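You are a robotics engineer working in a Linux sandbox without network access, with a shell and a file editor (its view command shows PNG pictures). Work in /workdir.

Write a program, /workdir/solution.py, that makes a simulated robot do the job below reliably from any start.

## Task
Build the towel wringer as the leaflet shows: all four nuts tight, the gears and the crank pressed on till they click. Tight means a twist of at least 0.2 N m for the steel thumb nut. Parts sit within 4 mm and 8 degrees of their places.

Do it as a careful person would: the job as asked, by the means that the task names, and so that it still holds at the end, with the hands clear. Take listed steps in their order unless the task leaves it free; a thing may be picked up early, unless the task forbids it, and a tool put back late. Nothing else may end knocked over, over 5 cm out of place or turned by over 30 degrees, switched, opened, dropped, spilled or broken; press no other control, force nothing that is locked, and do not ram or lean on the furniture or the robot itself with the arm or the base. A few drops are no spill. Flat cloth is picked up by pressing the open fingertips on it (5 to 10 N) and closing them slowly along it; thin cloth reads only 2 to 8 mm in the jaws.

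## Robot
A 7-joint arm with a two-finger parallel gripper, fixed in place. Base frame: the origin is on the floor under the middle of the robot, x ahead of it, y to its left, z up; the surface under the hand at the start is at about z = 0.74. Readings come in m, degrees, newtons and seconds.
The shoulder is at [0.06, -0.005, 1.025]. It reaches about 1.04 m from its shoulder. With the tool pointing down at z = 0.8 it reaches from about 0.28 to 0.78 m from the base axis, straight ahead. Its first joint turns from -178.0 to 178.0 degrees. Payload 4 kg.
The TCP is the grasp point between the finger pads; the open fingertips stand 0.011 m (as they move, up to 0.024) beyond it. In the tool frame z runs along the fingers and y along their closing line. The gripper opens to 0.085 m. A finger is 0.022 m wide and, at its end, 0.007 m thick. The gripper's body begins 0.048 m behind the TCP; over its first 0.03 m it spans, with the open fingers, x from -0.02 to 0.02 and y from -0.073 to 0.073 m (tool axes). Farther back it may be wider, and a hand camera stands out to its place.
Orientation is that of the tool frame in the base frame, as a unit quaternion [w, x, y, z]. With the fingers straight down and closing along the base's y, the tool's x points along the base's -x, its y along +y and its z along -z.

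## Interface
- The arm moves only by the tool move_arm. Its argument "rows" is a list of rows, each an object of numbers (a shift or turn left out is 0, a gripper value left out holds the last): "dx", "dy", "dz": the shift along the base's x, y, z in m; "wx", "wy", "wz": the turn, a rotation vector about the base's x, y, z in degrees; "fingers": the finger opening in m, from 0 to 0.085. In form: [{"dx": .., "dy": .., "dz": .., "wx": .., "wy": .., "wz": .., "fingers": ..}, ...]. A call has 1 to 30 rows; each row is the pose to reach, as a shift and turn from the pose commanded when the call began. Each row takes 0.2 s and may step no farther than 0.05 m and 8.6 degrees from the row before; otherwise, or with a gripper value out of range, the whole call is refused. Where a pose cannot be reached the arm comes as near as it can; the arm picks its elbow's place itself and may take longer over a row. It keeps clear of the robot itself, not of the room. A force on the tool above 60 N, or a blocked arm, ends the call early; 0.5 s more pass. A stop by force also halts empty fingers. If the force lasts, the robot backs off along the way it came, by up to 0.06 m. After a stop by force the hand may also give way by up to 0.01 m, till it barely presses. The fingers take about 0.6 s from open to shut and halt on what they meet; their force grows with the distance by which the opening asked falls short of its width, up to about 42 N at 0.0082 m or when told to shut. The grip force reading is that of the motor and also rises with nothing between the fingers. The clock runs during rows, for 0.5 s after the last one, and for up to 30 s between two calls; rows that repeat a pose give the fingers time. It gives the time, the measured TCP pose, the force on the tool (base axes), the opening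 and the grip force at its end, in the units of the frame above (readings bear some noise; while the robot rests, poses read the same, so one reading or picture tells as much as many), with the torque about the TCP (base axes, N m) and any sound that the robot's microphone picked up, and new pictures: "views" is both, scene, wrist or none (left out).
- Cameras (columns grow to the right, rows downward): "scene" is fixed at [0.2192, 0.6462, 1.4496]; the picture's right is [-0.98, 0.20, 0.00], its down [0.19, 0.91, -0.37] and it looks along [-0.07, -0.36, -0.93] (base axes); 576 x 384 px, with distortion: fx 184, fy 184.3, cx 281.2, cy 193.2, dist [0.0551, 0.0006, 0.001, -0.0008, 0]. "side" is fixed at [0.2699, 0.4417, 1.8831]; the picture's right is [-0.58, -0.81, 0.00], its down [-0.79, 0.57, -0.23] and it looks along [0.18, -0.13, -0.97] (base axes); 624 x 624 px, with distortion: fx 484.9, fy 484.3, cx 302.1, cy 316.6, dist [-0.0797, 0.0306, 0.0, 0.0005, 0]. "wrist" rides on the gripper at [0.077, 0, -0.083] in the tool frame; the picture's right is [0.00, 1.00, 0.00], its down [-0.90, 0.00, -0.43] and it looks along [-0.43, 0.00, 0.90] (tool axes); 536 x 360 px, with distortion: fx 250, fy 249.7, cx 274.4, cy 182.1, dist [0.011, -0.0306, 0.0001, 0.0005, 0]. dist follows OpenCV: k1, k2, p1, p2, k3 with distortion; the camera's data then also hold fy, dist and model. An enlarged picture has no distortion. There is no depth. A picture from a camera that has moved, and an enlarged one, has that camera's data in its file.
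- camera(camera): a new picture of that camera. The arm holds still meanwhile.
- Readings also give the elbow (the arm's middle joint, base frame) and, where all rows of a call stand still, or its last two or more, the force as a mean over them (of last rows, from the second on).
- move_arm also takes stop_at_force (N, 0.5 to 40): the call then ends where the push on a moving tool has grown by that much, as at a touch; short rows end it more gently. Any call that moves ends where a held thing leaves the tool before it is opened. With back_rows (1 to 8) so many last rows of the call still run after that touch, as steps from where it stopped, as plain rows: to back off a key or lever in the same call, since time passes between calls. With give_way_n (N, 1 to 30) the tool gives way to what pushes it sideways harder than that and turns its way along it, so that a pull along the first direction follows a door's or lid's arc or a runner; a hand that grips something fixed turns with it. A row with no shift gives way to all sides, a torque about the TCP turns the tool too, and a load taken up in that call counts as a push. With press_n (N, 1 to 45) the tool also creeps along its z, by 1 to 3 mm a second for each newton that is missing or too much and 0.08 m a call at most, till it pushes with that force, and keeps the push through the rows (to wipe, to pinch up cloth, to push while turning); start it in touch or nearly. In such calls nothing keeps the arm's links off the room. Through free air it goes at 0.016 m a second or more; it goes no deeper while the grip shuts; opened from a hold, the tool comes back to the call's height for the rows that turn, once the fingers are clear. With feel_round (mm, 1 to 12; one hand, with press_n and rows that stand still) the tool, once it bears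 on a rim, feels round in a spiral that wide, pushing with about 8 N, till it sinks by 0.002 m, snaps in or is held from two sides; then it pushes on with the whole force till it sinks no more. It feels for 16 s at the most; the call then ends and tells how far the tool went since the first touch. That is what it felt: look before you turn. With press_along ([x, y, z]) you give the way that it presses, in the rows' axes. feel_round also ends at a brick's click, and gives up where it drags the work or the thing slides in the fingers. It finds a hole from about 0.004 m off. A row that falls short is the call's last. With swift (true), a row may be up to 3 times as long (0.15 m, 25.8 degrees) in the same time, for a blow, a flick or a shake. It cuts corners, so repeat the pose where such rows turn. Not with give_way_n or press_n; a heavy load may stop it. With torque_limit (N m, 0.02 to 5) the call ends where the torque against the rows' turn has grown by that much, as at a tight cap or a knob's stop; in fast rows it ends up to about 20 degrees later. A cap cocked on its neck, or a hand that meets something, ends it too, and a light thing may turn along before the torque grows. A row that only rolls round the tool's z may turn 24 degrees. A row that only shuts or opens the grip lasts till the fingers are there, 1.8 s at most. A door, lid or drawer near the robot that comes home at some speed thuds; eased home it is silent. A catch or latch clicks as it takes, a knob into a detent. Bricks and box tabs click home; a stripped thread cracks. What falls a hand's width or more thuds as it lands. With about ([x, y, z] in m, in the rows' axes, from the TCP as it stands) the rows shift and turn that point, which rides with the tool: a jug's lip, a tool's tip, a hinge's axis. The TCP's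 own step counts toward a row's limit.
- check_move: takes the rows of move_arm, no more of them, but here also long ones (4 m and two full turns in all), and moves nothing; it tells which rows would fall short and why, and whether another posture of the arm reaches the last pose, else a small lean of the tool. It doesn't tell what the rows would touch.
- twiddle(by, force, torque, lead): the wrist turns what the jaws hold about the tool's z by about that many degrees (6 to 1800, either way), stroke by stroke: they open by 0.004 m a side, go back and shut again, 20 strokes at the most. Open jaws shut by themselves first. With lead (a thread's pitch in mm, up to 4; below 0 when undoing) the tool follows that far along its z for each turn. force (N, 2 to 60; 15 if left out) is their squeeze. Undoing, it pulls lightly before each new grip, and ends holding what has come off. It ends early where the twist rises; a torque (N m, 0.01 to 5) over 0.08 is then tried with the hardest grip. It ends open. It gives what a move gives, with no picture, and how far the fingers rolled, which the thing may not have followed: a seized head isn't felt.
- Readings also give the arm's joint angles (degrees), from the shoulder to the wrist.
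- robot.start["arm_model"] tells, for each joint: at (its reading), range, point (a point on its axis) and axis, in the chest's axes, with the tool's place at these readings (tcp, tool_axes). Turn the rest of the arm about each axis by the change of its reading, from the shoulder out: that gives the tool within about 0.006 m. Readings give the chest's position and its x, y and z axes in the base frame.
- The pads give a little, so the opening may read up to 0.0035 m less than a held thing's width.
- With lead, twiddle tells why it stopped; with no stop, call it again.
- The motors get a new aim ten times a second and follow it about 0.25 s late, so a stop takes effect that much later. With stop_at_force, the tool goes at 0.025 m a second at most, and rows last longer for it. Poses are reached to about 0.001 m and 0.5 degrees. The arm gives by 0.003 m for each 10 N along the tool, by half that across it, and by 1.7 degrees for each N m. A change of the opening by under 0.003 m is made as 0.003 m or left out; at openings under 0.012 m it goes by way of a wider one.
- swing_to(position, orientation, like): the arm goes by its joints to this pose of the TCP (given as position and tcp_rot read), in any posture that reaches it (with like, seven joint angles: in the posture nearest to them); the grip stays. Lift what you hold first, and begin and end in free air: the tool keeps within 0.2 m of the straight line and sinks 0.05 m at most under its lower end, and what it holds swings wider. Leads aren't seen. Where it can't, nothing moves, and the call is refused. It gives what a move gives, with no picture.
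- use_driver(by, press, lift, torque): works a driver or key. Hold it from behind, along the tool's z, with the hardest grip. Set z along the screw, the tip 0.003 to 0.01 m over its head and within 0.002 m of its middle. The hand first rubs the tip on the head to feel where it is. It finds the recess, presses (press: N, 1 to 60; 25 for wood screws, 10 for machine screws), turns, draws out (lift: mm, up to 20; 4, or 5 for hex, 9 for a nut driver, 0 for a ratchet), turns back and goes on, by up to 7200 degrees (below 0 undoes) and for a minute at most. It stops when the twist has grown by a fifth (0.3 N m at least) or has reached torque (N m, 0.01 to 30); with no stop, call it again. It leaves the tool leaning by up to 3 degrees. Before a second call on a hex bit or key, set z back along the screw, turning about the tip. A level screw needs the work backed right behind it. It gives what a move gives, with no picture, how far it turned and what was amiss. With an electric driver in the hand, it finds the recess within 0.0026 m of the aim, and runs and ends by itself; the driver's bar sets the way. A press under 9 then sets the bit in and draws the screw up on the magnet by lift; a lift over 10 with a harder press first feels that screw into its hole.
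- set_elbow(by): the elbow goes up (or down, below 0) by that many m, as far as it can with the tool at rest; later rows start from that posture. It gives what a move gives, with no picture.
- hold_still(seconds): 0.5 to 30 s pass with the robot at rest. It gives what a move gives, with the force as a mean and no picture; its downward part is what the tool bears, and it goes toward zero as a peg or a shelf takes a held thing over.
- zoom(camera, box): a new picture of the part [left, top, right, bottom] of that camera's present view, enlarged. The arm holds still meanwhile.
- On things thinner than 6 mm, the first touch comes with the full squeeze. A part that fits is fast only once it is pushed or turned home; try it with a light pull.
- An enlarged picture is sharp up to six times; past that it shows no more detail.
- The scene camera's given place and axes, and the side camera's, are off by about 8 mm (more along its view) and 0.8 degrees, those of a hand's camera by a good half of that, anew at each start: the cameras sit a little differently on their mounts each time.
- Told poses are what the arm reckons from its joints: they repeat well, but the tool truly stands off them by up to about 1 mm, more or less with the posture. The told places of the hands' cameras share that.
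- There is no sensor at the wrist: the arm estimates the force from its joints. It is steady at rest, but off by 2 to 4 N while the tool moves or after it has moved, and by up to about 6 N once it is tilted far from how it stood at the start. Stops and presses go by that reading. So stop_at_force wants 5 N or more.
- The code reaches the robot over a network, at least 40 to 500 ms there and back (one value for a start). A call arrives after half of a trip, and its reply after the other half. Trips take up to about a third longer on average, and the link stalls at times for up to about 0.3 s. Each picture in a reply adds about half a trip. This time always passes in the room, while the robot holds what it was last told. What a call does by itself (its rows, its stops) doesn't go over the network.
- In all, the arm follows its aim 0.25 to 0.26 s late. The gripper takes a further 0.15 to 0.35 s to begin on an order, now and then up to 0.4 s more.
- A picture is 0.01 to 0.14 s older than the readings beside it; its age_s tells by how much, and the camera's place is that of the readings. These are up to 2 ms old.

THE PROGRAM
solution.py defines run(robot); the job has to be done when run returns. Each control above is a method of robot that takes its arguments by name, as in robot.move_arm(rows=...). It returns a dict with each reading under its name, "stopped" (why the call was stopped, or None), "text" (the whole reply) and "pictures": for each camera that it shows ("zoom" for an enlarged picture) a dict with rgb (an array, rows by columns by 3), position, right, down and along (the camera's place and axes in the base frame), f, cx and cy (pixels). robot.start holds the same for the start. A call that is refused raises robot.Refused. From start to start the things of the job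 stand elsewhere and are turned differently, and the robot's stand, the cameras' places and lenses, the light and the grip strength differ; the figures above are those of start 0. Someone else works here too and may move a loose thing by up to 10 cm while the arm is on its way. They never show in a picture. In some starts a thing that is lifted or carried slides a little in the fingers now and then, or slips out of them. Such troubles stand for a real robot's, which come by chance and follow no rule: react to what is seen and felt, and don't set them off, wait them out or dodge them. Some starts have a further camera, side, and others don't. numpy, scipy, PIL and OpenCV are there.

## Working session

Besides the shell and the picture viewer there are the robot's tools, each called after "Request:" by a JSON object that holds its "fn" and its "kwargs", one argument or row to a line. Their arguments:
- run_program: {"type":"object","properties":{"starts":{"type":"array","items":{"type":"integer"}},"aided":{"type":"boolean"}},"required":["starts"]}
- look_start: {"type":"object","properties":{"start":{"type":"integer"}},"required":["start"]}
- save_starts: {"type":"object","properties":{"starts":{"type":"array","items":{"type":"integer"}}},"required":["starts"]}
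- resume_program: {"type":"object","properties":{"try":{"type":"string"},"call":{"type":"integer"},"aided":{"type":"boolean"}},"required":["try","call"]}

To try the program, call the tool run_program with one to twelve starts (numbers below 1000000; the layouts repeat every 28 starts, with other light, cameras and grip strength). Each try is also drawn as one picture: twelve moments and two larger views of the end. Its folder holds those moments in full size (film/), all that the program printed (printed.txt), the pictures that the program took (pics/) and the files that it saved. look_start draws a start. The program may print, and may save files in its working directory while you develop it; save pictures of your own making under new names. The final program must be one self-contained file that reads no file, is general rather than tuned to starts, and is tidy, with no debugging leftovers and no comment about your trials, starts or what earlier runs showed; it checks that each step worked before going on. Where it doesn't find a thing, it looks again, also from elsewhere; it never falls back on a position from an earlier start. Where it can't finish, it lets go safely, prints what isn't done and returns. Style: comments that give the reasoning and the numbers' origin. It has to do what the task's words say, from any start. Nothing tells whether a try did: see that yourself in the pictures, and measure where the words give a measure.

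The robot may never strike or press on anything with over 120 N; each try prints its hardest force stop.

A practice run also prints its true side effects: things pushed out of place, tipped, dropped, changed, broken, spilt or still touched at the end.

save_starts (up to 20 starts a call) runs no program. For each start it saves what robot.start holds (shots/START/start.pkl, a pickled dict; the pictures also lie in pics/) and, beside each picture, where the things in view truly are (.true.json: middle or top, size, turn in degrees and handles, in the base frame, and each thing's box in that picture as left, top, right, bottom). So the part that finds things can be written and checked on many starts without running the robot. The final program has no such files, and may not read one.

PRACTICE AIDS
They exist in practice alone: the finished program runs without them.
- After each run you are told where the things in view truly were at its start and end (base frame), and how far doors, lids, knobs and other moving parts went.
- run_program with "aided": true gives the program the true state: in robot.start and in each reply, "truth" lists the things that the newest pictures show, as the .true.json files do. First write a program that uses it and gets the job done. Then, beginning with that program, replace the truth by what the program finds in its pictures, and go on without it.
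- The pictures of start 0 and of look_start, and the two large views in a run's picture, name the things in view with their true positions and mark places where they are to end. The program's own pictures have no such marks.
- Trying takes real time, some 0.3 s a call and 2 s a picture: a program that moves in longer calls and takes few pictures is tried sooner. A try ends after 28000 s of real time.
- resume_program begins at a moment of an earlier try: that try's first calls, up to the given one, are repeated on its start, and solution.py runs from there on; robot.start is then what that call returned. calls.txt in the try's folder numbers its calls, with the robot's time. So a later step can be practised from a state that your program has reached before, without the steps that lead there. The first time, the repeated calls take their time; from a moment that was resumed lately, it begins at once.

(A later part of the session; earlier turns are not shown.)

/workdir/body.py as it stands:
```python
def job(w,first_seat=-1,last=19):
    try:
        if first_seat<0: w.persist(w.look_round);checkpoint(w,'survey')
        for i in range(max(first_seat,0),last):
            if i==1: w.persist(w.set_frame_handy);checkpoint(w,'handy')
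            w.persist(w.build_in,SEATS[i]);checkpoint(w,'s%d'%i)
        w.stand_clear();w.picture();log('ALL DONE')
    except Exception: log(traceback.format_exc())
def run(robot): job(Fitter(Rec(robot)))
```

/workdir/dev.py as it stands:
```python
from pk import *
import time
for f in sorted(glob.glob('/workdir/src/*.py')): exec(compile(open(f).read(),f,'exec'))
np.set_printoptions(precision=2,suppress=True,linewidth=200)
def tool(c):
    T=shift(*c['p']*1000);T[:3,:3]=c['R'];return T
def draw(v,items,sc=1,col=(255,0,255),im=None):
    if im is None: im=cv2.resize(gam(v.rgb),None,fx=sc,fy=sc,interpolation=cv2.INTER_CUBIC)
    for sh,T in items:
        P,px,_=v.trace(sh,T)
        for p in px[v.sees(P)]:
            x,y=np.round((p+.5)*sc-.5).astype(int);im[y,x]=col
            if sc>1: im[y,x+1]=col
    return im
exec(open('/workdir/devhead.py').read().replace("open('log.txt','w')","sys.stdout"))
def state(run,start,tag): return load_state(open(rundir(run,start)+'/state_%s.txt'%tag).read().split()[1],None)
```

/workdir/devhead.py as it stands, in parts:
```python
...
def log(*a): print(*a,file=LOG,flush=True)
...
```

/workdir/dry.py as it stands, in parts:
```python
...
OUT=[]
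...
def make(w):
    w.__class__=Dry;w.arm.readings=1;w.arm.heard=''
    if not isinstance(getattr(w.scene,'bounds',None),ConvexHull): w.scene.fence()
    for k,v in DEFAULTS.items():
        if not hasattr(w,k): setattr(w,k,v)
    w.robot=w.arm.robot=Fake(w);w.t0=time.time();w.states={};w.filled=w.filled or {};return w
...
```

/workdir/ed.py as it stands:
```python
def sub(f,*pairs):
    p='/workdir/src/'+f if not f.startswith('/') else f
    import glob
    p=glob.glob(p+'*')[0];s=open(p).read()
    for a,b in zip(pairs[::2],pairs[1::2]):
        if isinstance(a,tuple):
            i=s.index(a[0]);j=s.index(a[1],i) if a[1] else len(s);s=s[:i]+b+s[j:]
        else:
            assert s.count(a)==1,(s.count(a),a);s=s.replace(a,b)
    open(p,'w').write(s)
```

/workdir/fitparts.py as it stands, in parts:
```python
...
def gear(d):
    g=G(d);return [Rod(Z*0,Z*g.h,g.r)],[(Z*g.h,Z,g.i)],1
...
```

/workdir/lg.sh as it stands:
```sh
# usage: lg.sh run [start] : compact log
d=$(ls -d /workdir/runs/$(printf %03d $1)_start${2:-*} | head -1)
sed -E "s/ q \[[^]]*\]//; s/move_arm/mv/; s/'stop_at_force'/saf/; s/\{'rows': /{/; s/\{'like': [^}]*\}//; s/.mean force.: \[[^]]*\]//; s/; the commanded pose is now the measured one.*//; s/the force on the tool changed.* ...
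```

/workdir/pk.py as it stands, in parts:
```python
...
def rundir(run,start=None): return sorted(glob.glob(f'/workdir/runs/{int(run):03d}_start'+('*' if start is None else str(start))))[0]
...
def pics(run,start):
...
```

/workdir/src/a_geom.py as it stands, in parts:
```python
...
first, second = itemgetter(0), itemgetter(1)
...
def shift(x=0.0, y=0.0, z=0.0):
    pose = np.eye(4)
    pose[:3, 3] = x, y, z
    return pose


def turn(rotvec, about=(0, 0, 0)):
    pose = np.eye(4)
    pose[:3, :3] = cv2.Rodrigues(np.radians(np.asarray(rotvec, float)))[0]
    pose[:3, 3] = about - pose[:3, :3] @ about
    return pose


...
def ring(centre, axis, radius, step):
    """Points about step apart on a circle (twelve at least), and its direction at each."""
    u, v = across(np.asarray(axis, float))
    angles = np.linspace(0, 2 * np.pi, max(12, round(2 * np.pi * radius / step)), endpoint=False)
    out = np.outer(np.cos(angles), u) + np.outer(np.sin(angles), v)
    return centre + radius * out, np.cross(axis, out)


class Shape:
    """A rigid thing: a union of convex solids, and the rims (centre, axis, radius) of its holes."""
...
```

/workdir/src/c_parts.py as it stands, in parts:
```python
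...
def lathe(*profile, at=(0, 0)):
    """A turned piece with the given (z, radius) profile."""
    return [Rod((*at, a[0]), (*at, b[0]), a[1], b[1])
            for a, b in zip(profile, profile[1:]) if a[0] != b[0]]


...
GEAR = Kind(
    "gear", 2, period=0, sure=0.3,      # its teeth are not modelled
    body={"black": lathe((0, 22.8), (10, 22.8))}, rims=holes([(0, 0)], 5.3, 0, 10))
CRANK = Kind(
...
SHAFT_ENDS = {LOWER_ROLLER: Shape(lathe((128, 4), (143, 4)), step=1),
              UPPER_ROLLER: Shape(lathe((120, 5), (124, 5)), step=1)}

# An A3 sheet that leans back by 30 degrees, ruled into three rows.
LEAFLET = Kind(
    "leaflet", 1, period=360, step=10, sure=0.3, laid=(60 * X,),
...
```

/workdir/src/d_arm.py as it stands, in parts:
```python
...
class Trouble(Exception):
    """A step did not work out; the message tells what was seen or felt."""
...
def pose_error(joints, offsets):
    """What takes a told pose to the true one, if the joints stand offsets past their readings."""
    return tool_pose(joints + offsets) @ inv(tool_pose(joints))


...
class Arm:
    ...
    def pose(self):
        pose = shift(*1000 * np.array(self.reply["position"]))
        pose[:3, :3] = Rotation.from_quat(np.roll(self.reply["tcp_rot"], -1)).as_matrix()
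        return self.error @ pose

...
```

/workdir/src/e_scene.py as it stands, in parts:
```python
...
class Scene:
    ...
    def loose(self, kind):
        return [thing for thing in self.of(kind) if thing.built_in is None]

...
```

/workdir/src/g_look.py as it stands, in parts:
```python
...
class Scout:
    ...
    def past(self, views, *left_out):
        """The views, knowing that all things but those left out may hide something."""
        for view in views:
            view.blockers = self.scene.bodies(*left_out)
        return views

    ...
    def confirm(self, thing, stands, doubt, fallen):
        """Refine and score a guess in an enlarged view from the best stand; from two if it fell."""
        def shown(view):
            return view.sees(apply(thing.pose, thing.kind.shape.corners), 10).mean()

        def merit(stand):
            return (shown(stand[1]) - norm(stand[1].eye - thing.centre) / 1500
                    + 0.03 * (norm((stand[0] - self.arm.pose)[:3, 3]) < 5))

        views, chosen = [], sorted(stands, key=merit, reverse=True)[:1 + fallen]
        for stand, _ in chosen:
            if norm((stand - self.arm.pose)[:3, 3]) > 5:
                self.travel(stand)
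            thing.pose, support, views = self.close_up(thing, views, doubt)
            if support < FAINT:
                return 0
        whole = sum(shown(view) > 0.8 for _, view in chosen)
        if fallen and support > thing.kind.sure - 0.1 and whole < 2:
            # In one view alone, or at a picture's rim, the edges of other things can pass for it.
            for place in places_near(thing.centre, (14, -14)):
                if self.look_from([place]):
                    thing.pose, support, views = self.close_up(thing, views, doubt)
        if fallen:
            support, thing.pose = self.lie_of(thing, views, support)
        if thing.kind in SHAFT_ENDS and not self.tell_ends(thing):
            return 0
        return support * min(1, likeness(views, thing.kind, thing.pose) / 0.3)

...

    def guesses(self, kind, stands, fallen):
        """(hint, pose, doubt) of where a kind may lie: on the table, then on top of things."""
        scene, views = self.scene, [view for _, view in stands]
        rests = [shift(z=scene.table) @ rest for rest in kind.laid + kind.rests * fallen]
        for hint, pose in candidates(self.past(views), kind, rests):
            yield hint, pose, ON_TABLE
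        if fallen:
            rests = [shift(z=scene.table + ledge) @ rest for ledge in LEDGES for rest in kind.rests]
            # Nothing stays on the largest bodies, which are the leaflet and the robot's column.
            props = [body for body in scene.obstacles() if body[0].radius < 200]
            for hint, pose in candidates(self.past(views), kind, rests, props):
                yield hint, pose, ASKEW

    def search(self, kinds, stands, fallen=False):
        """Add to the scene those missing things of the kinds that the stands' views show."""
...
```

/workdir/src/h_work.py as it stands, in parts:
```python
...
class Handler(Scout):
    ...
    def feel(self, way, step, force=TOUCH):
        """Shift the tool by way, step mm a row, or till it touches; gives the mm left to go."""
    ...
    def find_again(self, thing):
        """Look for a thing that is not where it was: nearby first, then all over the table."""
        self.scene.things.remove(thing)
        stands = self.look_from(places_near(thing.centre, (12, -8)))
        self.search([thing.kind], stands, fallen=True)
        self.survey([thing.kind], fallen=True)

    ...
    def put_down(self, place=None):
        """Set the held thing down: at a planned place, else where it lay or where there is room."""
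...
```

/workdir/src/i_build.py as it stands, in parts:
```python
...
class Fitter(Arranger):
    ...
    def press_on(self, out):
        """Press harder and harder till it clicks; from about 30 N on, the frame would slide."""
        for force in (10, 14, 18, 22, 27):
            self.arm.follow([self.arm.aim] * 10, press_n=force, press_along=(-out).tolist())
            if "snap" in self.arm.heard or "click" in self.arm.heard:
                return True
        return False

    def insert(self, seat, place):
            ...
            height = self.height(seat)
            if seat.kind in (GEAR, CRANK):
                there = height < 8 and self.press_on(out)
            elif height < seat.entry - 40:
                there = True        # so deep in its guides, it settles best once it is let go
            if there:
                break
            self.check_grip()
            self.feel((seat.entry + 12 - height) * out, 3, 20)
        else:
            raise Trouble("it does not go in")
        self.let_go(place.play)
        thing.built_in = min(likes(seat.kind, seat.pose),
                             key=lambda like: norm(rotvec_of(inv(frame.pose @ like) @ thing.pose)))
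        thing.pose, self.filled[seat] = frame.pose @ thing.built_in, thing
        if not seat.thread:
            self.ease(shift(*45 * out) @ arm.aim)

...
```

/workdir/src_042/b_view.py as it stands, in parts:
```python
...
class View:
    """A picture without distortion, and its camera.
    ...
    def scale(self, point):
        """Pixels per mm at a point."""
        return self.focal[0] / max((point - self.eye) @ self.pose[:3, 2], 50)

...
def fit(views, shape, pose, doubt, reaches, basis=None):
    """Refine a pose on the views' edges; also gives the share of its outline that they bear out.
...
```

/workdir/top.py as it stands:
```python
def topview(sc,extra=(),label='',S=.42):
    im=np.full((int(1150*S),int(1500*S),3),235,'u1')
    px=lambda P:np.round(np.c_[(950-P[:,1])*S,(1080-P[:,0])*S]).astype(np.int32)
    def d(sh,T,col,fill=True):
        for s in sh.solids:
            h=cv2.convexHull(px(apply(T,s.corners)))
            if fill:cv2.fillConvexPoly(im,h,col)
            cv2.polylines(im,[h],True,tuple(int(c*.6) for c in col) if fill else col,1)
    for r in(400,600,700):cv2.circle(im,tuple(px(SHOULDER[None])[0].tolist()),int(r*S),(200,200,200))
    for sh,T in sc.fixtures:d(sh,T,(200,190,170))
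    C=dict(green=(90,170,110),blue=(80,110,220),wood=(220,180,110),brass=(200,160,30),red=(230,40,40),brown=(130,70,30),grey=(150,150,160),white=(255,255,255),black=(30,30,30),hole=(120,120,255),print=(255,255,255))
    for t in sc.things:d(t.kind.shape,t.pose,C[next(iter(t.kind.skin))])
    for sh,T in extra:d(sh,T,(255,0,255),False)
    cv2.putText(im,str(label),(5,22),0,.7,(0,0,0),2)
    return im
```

```bash
cd /workdir && cat > t.py <<'EOF'
exec(open('/workdir/dev.py').read())
import re
def rim(r): 
    s=Shape(lathe((0,22.8),(10,22.8)),step=100);s.points,s.tangents=ring((0,0,10),Z,r,.5);s.solids=[];return s
R={r:rim(r) for r in (5.3,6.0,6.3,6.6)}
for st in (118,120,115,112,113,114,116,119,121,122,131):
    P=pics(44,st);w=state(44,st,'survey');L=open(rundir(44,st)+'/log.txt').read().split('\n');out=[]
    for a,b in zip(L,L[1:]):
        if b.startswith('close_up gear'):
            c=P[int(a.split()[-1])];p=np.array(re.search(r'\[(.*?)\]',b).group(1).split(),float)
            if p[2]>742 or float(b.split()[-2])<.3: continue
            v=View(dict(c,rgb=c['rgb']),w.white,w.mount,pose_error(c['q'],w.arm.offsets))
            out.append('%s(%.0f):'%(a.split()[-1],v.scale(p))+'/'.join('%.0f'%(100*fit([v],s,shift(*p),[.1]*6,())[1]) for s in R.values()))
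    print(st,*out)
EOF
python t.py
```

```text
118 38(3):60/15/5/4 39(4):53/13/5/4 215(6):64/21/7/2 216(6):72/25/8/3 220(3):56/17/5/2 221(3):52/17/6/2 222(6):58/19/6/2 223(6):56/24/8/3 228(6):57/21/7/3 229(6):57/23/8/2 233(3):46/49/50/34 234(3):45/47/50/36 235(6):49/52/59/42 236(6):61/42/43/32 244(6):66/31/31/23 245(6):50/53/60/42 246(6):61/43/44/33 254(6):66/31/31/23 255(6):47/54/60/41 256(6):57/41/41/31 264(6):66/30/30/22 265(6):48/52/59/41 266(6):58/42/43/31 274(6):67/30/28/20 275(6):49/52/58/41 276(6):59/42/42/31
120 37(3):78/21/7/5 38(3):83/21/5/1 223(6):59/20/6/2 224(6):74/24/7/2 229(6):83/32/12/3 230(6):81/39/18/7 234(3):67/49/32/16 235(3):64/42/36/31 236(6):81/41/39/27 237(6):82/40/32/25 247(3):64/52/36/19 248(3):72/41/37/26 249(6):82/41/37/26 250(6):83/40/31/23 257(6):73/47/45/33 258(6):82/42/37/25 259(6):83/40/30/23 267(6):78/44/34/25 268(6):82/42/36/26 269(6):83/41/31/24
115 39(3):52/19/8/6 40(4):59/18/5/2 209(6):55/18/6/3 210(6):72/23/7/3 214(3):68/20/8/5 215(3):58/19/6/3 216(6):52/18/7/4 217(6):71/22/7/4 222(6):55/20/7/5 223(6):73/23/7/3
112 52(4):56/13/3/0 53(3):70/19/7/5 222(6):71/22/6/2 223(6):78/25/8/4 228(6):57/20/6/2 229(6):55/23/8/2
113 38(3):77/20/5/2 39(3):83/21/6/1 189(6):84/32/12/3 190(6):84/36/16/6 195(6):83/33/12/3 196(6):83/39/18/7
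114 38(3):63/15/5/4 39(3):58/17/7/5 198(6):58/21/7/4 199(6):57/21/8/3 204(6):58/20/6/3 205(6):56/22/8/3
116 39(3):69/16/6/4 40(3):53/19/7/4 210(6):56/19/7/5 211(6):69/20/6/4 216(6):53/18/7/4 217(6):73/21/6/3
119 37(3):65/20/6/3 38(4):59/15/4/2 200(6):68/18/5/2 201(6):53/20/6/2 206(6):59/22/7/3 207(6):73/25/8/3
121 38(3):80/20/5/1 39(3):56/17/5/2 191(6):66/23/7/3 192(6):73/25/8/4 197(6):84/31/11/3 198(6):84/36/16/6
122 38(3):81/22/6/1 39(3):77/20/6/2 211(6):59/22/7/2 212(6):61/24/8/3 217(6):64/21/7/3 218(6):77/26/8/3
131 39(3):62/13/4/3 40(3):75/13/3/0 186(6):54/18/6/5 187(6):69/20/7/4 192(6):81/32/15/6 193(6):81/39/23/13
```

```bash
cd /workdir && cat > t.py <<'EOF'
from ed import sub
sub('c_',
'''    "gear", 2, period=0, sure=0.3,      # its teeth are not modelled
''','''    "gear", 2, period=0, tipped=(90 * Y, 180 * Y), sure=0.3,        # its teeth are not modelled
''',
'''
# An A3 sheet''','''# A gear looks alike on both sides but for this chamfer of its bore, which has to go on first.
CHAMFER = Shape(lathe((0, 6.3), (0.3, 6.3)), step=0.5)
OVERTURNED = turn(180 * X, GEAR.shape.centre)

# An A3 sheet''')
sub('g_',
'''        if thing.kind in SHAFT_ENDS and not''','''        if thing.kind is GEAR:
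            self.tell_sides(thing, views)
        if thing.kind in SHAFT_ENDS and not''',
'''    def guesses(''','''    def tell_sides(self, gear, views):
        """Set a gear's pose the right way round."""
        shown, hidden = sorted((gear.pose, gear.pose @ OVERTURNED),
                               key=lambda way: (views[-1].eye - gear.centre) @ way[:3, 2])
        # The chamfer's edge has a support of 0.3 and more, the plain side less than 0.1.
        support = fit(self.past(views, gear), CHAMFER, shown, [0.01] * 6, (1,))[1]
        log("chamfer", support)
        gear.pose = shown if support > 0.19 else hidden

    def guesses(''')
sub('i_',
'''        """Press harder and harder till it clicks; from about 30 N on, the frame would slide."""
        for force in (10, 14, 18, 22, 27):''','''        """Press harder and harder till it clicks; by 25 N, the part would slide in the fingers."""
        for force in (10, 14, 18, 22):''',
'''            self.feel((seat.entry + 12 - height) * out, 3, 20)
''','''            self.feel((seat.entry + 12 - height) * out, 3, 20)
            if seat.kind is GEAR and height < 2:
                self.put_down()
                thing.pose = thing.pose @ OVERTURNED
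                raise Trouble("it goes home without a click, as if the wrong way round")
''')
EOF
python t.py; cat > rbody.py <<'EOF'
def run(robot):
    w=resume(robot);w.arm.reply=robot.start;w.arm.aim=w.arm.pose
    t=w.scene.loose(GEAR)[0];t.pose=shift(*w.arm.pose[:3,3])
    try: w.find_again(t)
    except Exception: log(traceback.format_exc())
    job(w,17,18)
EOF
cat > t.py <<'EOF'
import sys;sys.argv=['x']
exec(open('/workdir/dry.py').read())
for st in (118,120,112,115,116):
    OUT.clear();w=make(state(44,st,'s16'));t=w.scene.loose(GEAR)[0];t.pose=t.pose@OVERTURNED
    t0=time.time();job(w,17,18);print(st,time.time()-t0,*[l[:150] for l in OUT if l.startswith(('take','stop','TROU','!!','ALL'))],sep='\n  ')
EOF
python t.py; W=170 sh lg.sh 44 120 | sed -n '1318,1322p'; W=170 sh lg.sh 44 116 | sed -n '1372,1400p' | grep -v "zoom pic"
```

```text
Still running in the background as job /tmp/bash_jobs.1000/41d2b54fa28d (pid 4935).
```

```bash
cd /workdir; ls; ls /tmp/bash_jobs.1000/41d2b54fa28d 2>/dev/null; cat /tmp/bash_jobs.1000/41d2b54fa28d/stdout 2>/dev/null | tail -50; cat /tmp/bash_jobs.1000/41d2b54fa28d/stderr 2>/dev/null | tail; cat /tmp/bash_jobs.1000/41d2b54fa28d/rc; ps aux | grep python | head; wc -l src/*.py
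```

```text
ba.py
base0.py
body.py
cal.py
cands.py
d1.txt
d2.txt
dev.py
devhead.py
dry
dry.py
dry.sh
dry_all.txt
dry_all_old.txt
ed.py
ev.sh
fin.sh
fitframe.py
fitparts.py
holds.py
insp.py
lay.py
lg.sh
log.txt
ls_truth.py
m.jpg
m1.jpg
m56_1.npy
m56_2.npy
mk.sh
mont.py
pics
pk.py
rbody.py
res.py
runs
scores.py
shots
solution.py
src
src_034
src_042
start0
t.py
top.py
top0.jpg
top1.jpg
topv.py
pid
stderr
stdout
waiter
agent     4970  0.0  0.0   4320  2644 ?        S    01:38   0:00 grep python
   184 src/a_geom.py
   247 src/b_view.py
   268 src/c_parts.py
   208 src/d_arm.py
   132 src/e_scene.py
   313 src/f_grasp.py
   411 src/g_look.py
   169 src/h_work.py
   458 src/i_build.py
  2390 totalcat: /tmp/bash_jobs.1000/41d2b54fa28d/rc: No such file or directory
```

```bash
cd /workdir; cat t.py; cat dry.py; cat dev.py; cat mk.sh fin.sh; cat rbody.py; cat body.py; cat devhead.py; cat res.py
```

```text
import sys;sys.argv=['x']
exec(open('/workdir/dry.py').read())
for st in (118,120,112,115,116):
    OUT.clear();w=make(state(44,st,'s16'));t=w.scene.loose(GEAR)[0];t.pose=t.pose@OVERTURNED
    t0=time.time();job(w,17,18);print(st,time.time()-t0,*[l[:150] for l in OUT if l.startswith(('take','stop','TROU','!!','ALL'))],sep='\n  ')
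# offline dry run: python dry.py START... ; kinematic fake robot, vision stubbed
exec(open('/workdir/dev.py').read())
import traceback
OUT=[]
def log(*a): OUT.append(' '.join(str(x) for x in a))
REAL=np.array([[-175,175],[-126,126],[-175,175],[2,145],[-175,175],[-117,117],[-175,175]],float)
def ik(q,T):
    q=q.copy()
    for it in range(25):
        P=tool_pose(q);e=np.r_[(T-P)[:3,3]/5,rotvec_of(T@inv(P))]
        if norm(e)<.01:break
        pose=shift(*SHOULDER);J=[]
        for a,ax,l in zip(q,(Z,Y,-Z,Y,-Z,Y,-Z),(0,UPPER_ARM,0,FOREARM,0,WRIST_TO_TCP,0)):
            d=pose[:3,:3]@ax;J.append(np.r_[np.radians(np.cross(d,P[:3,3]-pose[:3,3]))/5,d]);pose=pose@turn(a*ax)@shift(z=l)
        J=np.array(J).T
        for _ in range(2):
            dq=J.T@np.linalg.solve(J@J.T+1e-3*np.eye(6),e)
            out=(q+dq<REAL[:,0])&(q<=REAL[:,0])|(q+dq>REAL[:,1])&(q>=REAL[:,1])
            if not out.any():break
            J[:,out]=0
        q=np.clip(q+dq*min(1,15/np.abs(dq).max()),*REAL.T)
    return q,norm(e)
class Fake:
    class Refused(Exception):pass
    def __init__(s,w): s.w=w;s.q,_=ik(w.arm.joints,w.arm.aim);s.T=w.arm.aim;s.width=w.arm.opening;s.n=0;s.t=0;s.pics=0;s.t0=0
    def reply(s,stopped=None,**k):
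        s.n+=1;s.t+=.8
        return dict(position=(s.T[:3,3]/1000).tolist(),tcp_rot=np.roll(Rotation.from_matrix(s.T[:3,:3]).as_quat(),1).tolist(),width=s.width/1000,stopped=stopped,wrist_force=[0,0,0],torque=[0,0,0],**{'joint angles':s.q.tolist()},**k)
    def check(s,Ts,what):
        w=s.w;sc=w.scene;b=sc.bounds;sc.bounds=None
        skip=[w.held]+sc.of(BOARD)*('draw_near' in [f.name for f in traceback.extract_stack()])+[t for t in sc.things if t.kind is NUT and norm(t.centre-Ts[-1][:3,3])<25]+[sc.frame]*(abs(s.width-72)<.1)
        r=min(sc.room(hand_bodies(T,s.width),*skip,enough=1) for T in Ts);sc.bounds=b
        if r<0.2: log('!! hand touches %.1f'%r,what,[f.name for f in traceback.extract_stack()[-9:-3]])
    def move_arm(s,rows,**k):
        T0=s.T;Ts=[];prev=T0
        for r in rows:
            T=shift(*[1000*r[a] for a in('dx','dy','dz')])@turn([r[a] for a in('wx','wy','wz')],T0[:3,3])@T0
            d=rotvec_of(inv(prev)@T)
            if norm((T-prev)[:3,3])>50 or (norm(d)>8.6 and not(norm(d[:2])<.5 and norm(d)<=24)): raise s.Refused('long row')
            q,e=ik(s.q,T);prev=T
            if np.abs(q-s.q).max()>45: log('!! joint jump',s.q.round(),q.round())
            s.q=q
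            if e>.3:
                s.T=tool_pose(q);log('!! short',q.round(),[f.name for f in traceback.extract_stack()[-9:-3]]);return s.reply('short')
            s.T=T;Ts.append(T)
            if 'fingers' in r:
                s.width=1000*r['fingers']
                if s.width==0:
                    s.width=72 if 'slide_frame' in [f.name for f in traceback.extract_stack()] else s.w.want
        if rows[-1].get('fingers',1)>0: s.check(Ts,'rows')
        return s.reply(heard='snap' if 'press_n' in k else '')
    def swing_to(s,position,orientation,like):
        like=np.array(like);s.check([tool_pose(q) for q in np.linspace(s.q,like,12)],'swing')
        s.q=like;s.T=tool_pose(like);return s.reply()
    def twiddle(s,**k): return s.reply('tight')
class V:
    def __init__(s): s.hand=[];s.eye=np.zeros(3)
def fit(views,shape,pose,*a,**k):
    return pose,.6
def matches_of(*a):return []
def scan(*a):return []
def likeness(*a):return 1
class Dry(Fitter):
    def picture(s,*a): s.robot.pics+=1;return V()
    def take(s,plan): s.want=plan.grasp.width;return super().take(plan)
    def survey(s,*a,**k): log('!! survey')
def checkpoint(w,tag): log('==',tag,w.robot.n,'cpu %.0f'%(time.time()-w.t0));w.states[tag]=dump_state_(w)
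def dump_state_(w):
    st=w.states;w.states=None;c=w.__class__;w.__class__=Fitter
    try: return dump_state(w)
    finally: w.states=st;w.__class__=c
def make(w):
    w.__class__=Dry;w.arm.readings=1;w.arm.heard=''
    if not isinstance(getattr(w.scene,'bounds',None),ConvexHull): w.scene.fence()
    for k,v in DEFAULTS.items():
        if not hasattr(w,k): setattr(w,k,v)
    w.robot=w.arm.robot=Fake(w);w.t0=time.time();w.states={};w.filled=w.filled or {};return w
DEFAULTS={'filled':None}
def surveyed(n): return make(state(12 if n==26 else 26 if n<5 else 27 if n<16 else 28,n,'survey'))
def at(n,tag): return make(load_state(pickle.load(open('/workdir/dry/%d.pkl'%n,'rb'))[tag],None))
exec(open('/workdir/body.py').read());exec(open('/workdir/top.py').read())
if sys.argv[0].endswith('dry.py'):
    os.makedirs('/workdir/dry',exist_ok=True)
    for n in map(int,sys.argv[1:]):
        OUT.clear();w=surveyed(n);job(w,0)
        open('/workdir/dry/%d.txt'%n,'w').write('\n'.join(OUT));pickle.dump(w.states,open('/workdir/dry/%d.pkl'%n,'wb'))
        last='';print('#### start',n,'calls',w.robot.n,'pics',w.robot.pics,'cpu %.0f'%(time.time()-w.t0),'stopovers',sum(l.startswith('stopover') for l in OUT),'vias',sum(l.startswith('route 2') for l in OUT),'ALL DONE' in OUT[-1]);seen=set()
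        for l in OUT:
            if l.startswith('=='):last=l.split()[1]
            if l.startswith(('!!','TROUBLE','NOT','slide')) and (last,l[:14]) not in seen: print('  after',last,l[:170]);seen.add((last,l[:14]))
            if l.startswith('Traceback') and 'Trouble:' not in l: print(l[-700:])
        sys.stdout.flush()
from pk import *
import time
for f in sorted(glob.glob('/workdir/src/*.py')): exec(compile(open(f).read(),f,'exec'))
np.set_printoptions(precision=2,suppress=True,linewidth=200)
def tool(c):
    T=shift(*c['p']*1000);T[:3,:3]=c['R'];return T
def draw(v,items,sc=1,col=(255,0,255),im=None):
    if im is None: im=cv2.resize(gam(v.rgb),None,fx=sc,fy=sc,interpolation=cv2.INTER_CUBIC)
    for sh,T in items:
        P,px,_=v.trace(sh,T)
        for p in px[v.sees(P)]:
            x,y=np.round((p+.5)*sc-.5).astype(int);im[y,x]=col
            if sc>1: im[y,x+1]=col
    return im
exec(open('/workdir/devhead.py').read().replace("open('log.txt','w')","sys.stdout"))
def state(run,start,tag): return load_state(open(rundir(run,start)+'/state_%s.txt'%tag).read().split()[1],None)
cd /workdir; cat src/*.py devhead.py body.py > solution.py
cd /workdir; cat src/*.py | grep -vE '^ +log\(' > solution.py; python -c "compile(open('solution.py').read(),'s','exec')"; wc -l solution.py; awk 'length>100' solution.py; grep -nE '[^.]\blog\(' solution.py
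def run(robot):
    w=resume(robot);w.arm.reply=robot.start;w.arm.aim=w.arm.pose
    t=w.scene.loose(GEAR)[0];t.pose=shift(*w.arm.pose[:3,3])
    try: w.find_again(t)
    except Exception: log(traceback.format_exc())
    job(w,17,18)
def job(w,first_seat=-1,last=19):
    try:
        if first_seat<0: w.persist(w.look_round);checkpoint(w,'survey')
        for i in range(max(first_seat,0),last):
            if i==1: w.persist(w.set_frame_handy);checkpoint(w,'handy')
            w.persist(w.build_in,SEATS[i]);checkpoint(w,'s%d'%i)
        w.stand_clear();w.picture();log('ALL DONE')
    except Exception: log(traceback.format_exc())
def run(robot): job(Fitter(Rec(robot)))


# ---- development only ----
import pickle, time, traceback
np.set_printoptions(precision=2,suppress=True,linewidth=220)
LOG=open('log.txt','w')
def log(*a): print(*a,file=LOG,flush=True)
SKIP=('stopped','text','time_s','position','tcp_rot','wrist_force','torque','width','grasp_force','elbow','chest position','chest axes','truth','pictures',"joints allow a turn about the tool's z of",'arm_model','joint angles')
class Rec:
    def __init__(s,r): s.r=r;s.start=r.start;s.Refused=r.Refused;s.n=0;s.meta=[];s.last=r.start;s.t0=time.time()
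    def __getattr__(s,name):
        def f(**kw):
            s.n+=1;k={a:(len(b) if a=='rows' else np.round(b,2).tolist() if isinstance(b,(list,float)) else b) for a,b in kw.items() if a not in('position','orientation','camera','box')}
            try: r=getattr(s.r,name)(**kw)
            except s.Refused as e: log('  #%d'%s.n,name,k,'REFUSED',e);raise
            if name in('camera','zoom'):
                c={a:b for a,b in list(r['pictures'].values())[0].items() if a!='rgb'}
                c.update(q=np.array(s.last['joint angles']),p=np.array(s.last['position']),R=Rotation.from_quat(np.roll(s.last['tcp_rot'],-1)).as_matrix(),width=s.last['width'],truth=r.get('truth'),call=s.n,name=name)
                s.meta.append(c);pickle.dump(s.meta,open('meta.pkl','wb'));log('  #%d'%s.n,name,'pic',len(s.meta)-1)
            else:
                s.last=r
                log('  #%d'%s.n,name,k,'t',r['time_s'],np.array(r['position'])*1e3,'F',r['wrist_force'],'w %.1f'%(r['width']*1e3),r['grasp_force'],'q',np.round(r['joint angles']).astype(int).tolist(),r['stopped'] or '',{a:b for a,b in r.items() if a not in SKIP} or '')
            return r
        return f
import base64, io, zlib
NAMED={k.name:k for k in KINDS};NAMED.update({'fx'+k.name:s for k,s in FIXTURES.items()});NAMED.update({'seat%d'%i:s for i,s in enumerate(SEATS)})
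def dump_state(w):
    class P(pickle.Pickler):
        def persistent_id(s,o):
            if o is w.robot:return 'robot'
            if isinstance(o,type) and globals().get(o.__name__) is o and o.__module__==Thing.__module__:return 'cls'+o.__name__
            for n,k in NAMED.items():
                if k is o:return n
    w.lens.rgb=None
    b=io.BytesIO();P(b).dump(w);return base64.b64encode(zlib.compress(b.getvalue())).decode()
def load_state(s,robot):
    class U(pickle.Unpickler):
        def persistent_load(s,n):return robot if n=='robot' else globals().get(n[3:],Fitter) if n.startswith('cls') else NAMED[n]
    w=U(io.BytesIO(zlib.decompress(base64.b64decode(s)))).load()
    if not hasattr(w.arm,'offsets'):w.arm.offsets=np.zeros(7)
    for t in w.scene.things:t.barred=getattr(t,'barred',[])
    return w
def checkpoint(w,tag):
    open('state_%s.txt'%tag,'w').write('%d %s'%(w.robot.n,dump_state(w)));log('== checkpoint',tag,'call',w.robot.n,'real %.0f'%(time.time()-w.robot.t0))
import sys,glob
# usage: res.py run start tag  -> builds solution.py that resumes there
d=glob.glob('/workdir/runs/%03d_start%s*'%(int(sys.argv[1]),sys.argv[2]))[0]
n,s=open(d+'/state_%s.txt'%sys.argv[3]).read().split()
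src=''.join(open(f).read() for f in sorted(glob.glob('/workdir/src/*.py'))+['/workdir/devhead.py','/workdir/body.py'])
src+='\nSTATE=%r\ndef resume(robot):\n    robot=Rec(robot);robot.n=%s;w=load_state(STATE,robot);w.__class__=globals().get("Dev",Fitter);w.filled=getattr(w,"filled",{});return w\n'%(s,n)+open('/workdir/rbody.py').read()
open('/workdir/solution.py','w').write(src);compile(src,'s','exec');print(d.split('/')[-1],n)
```

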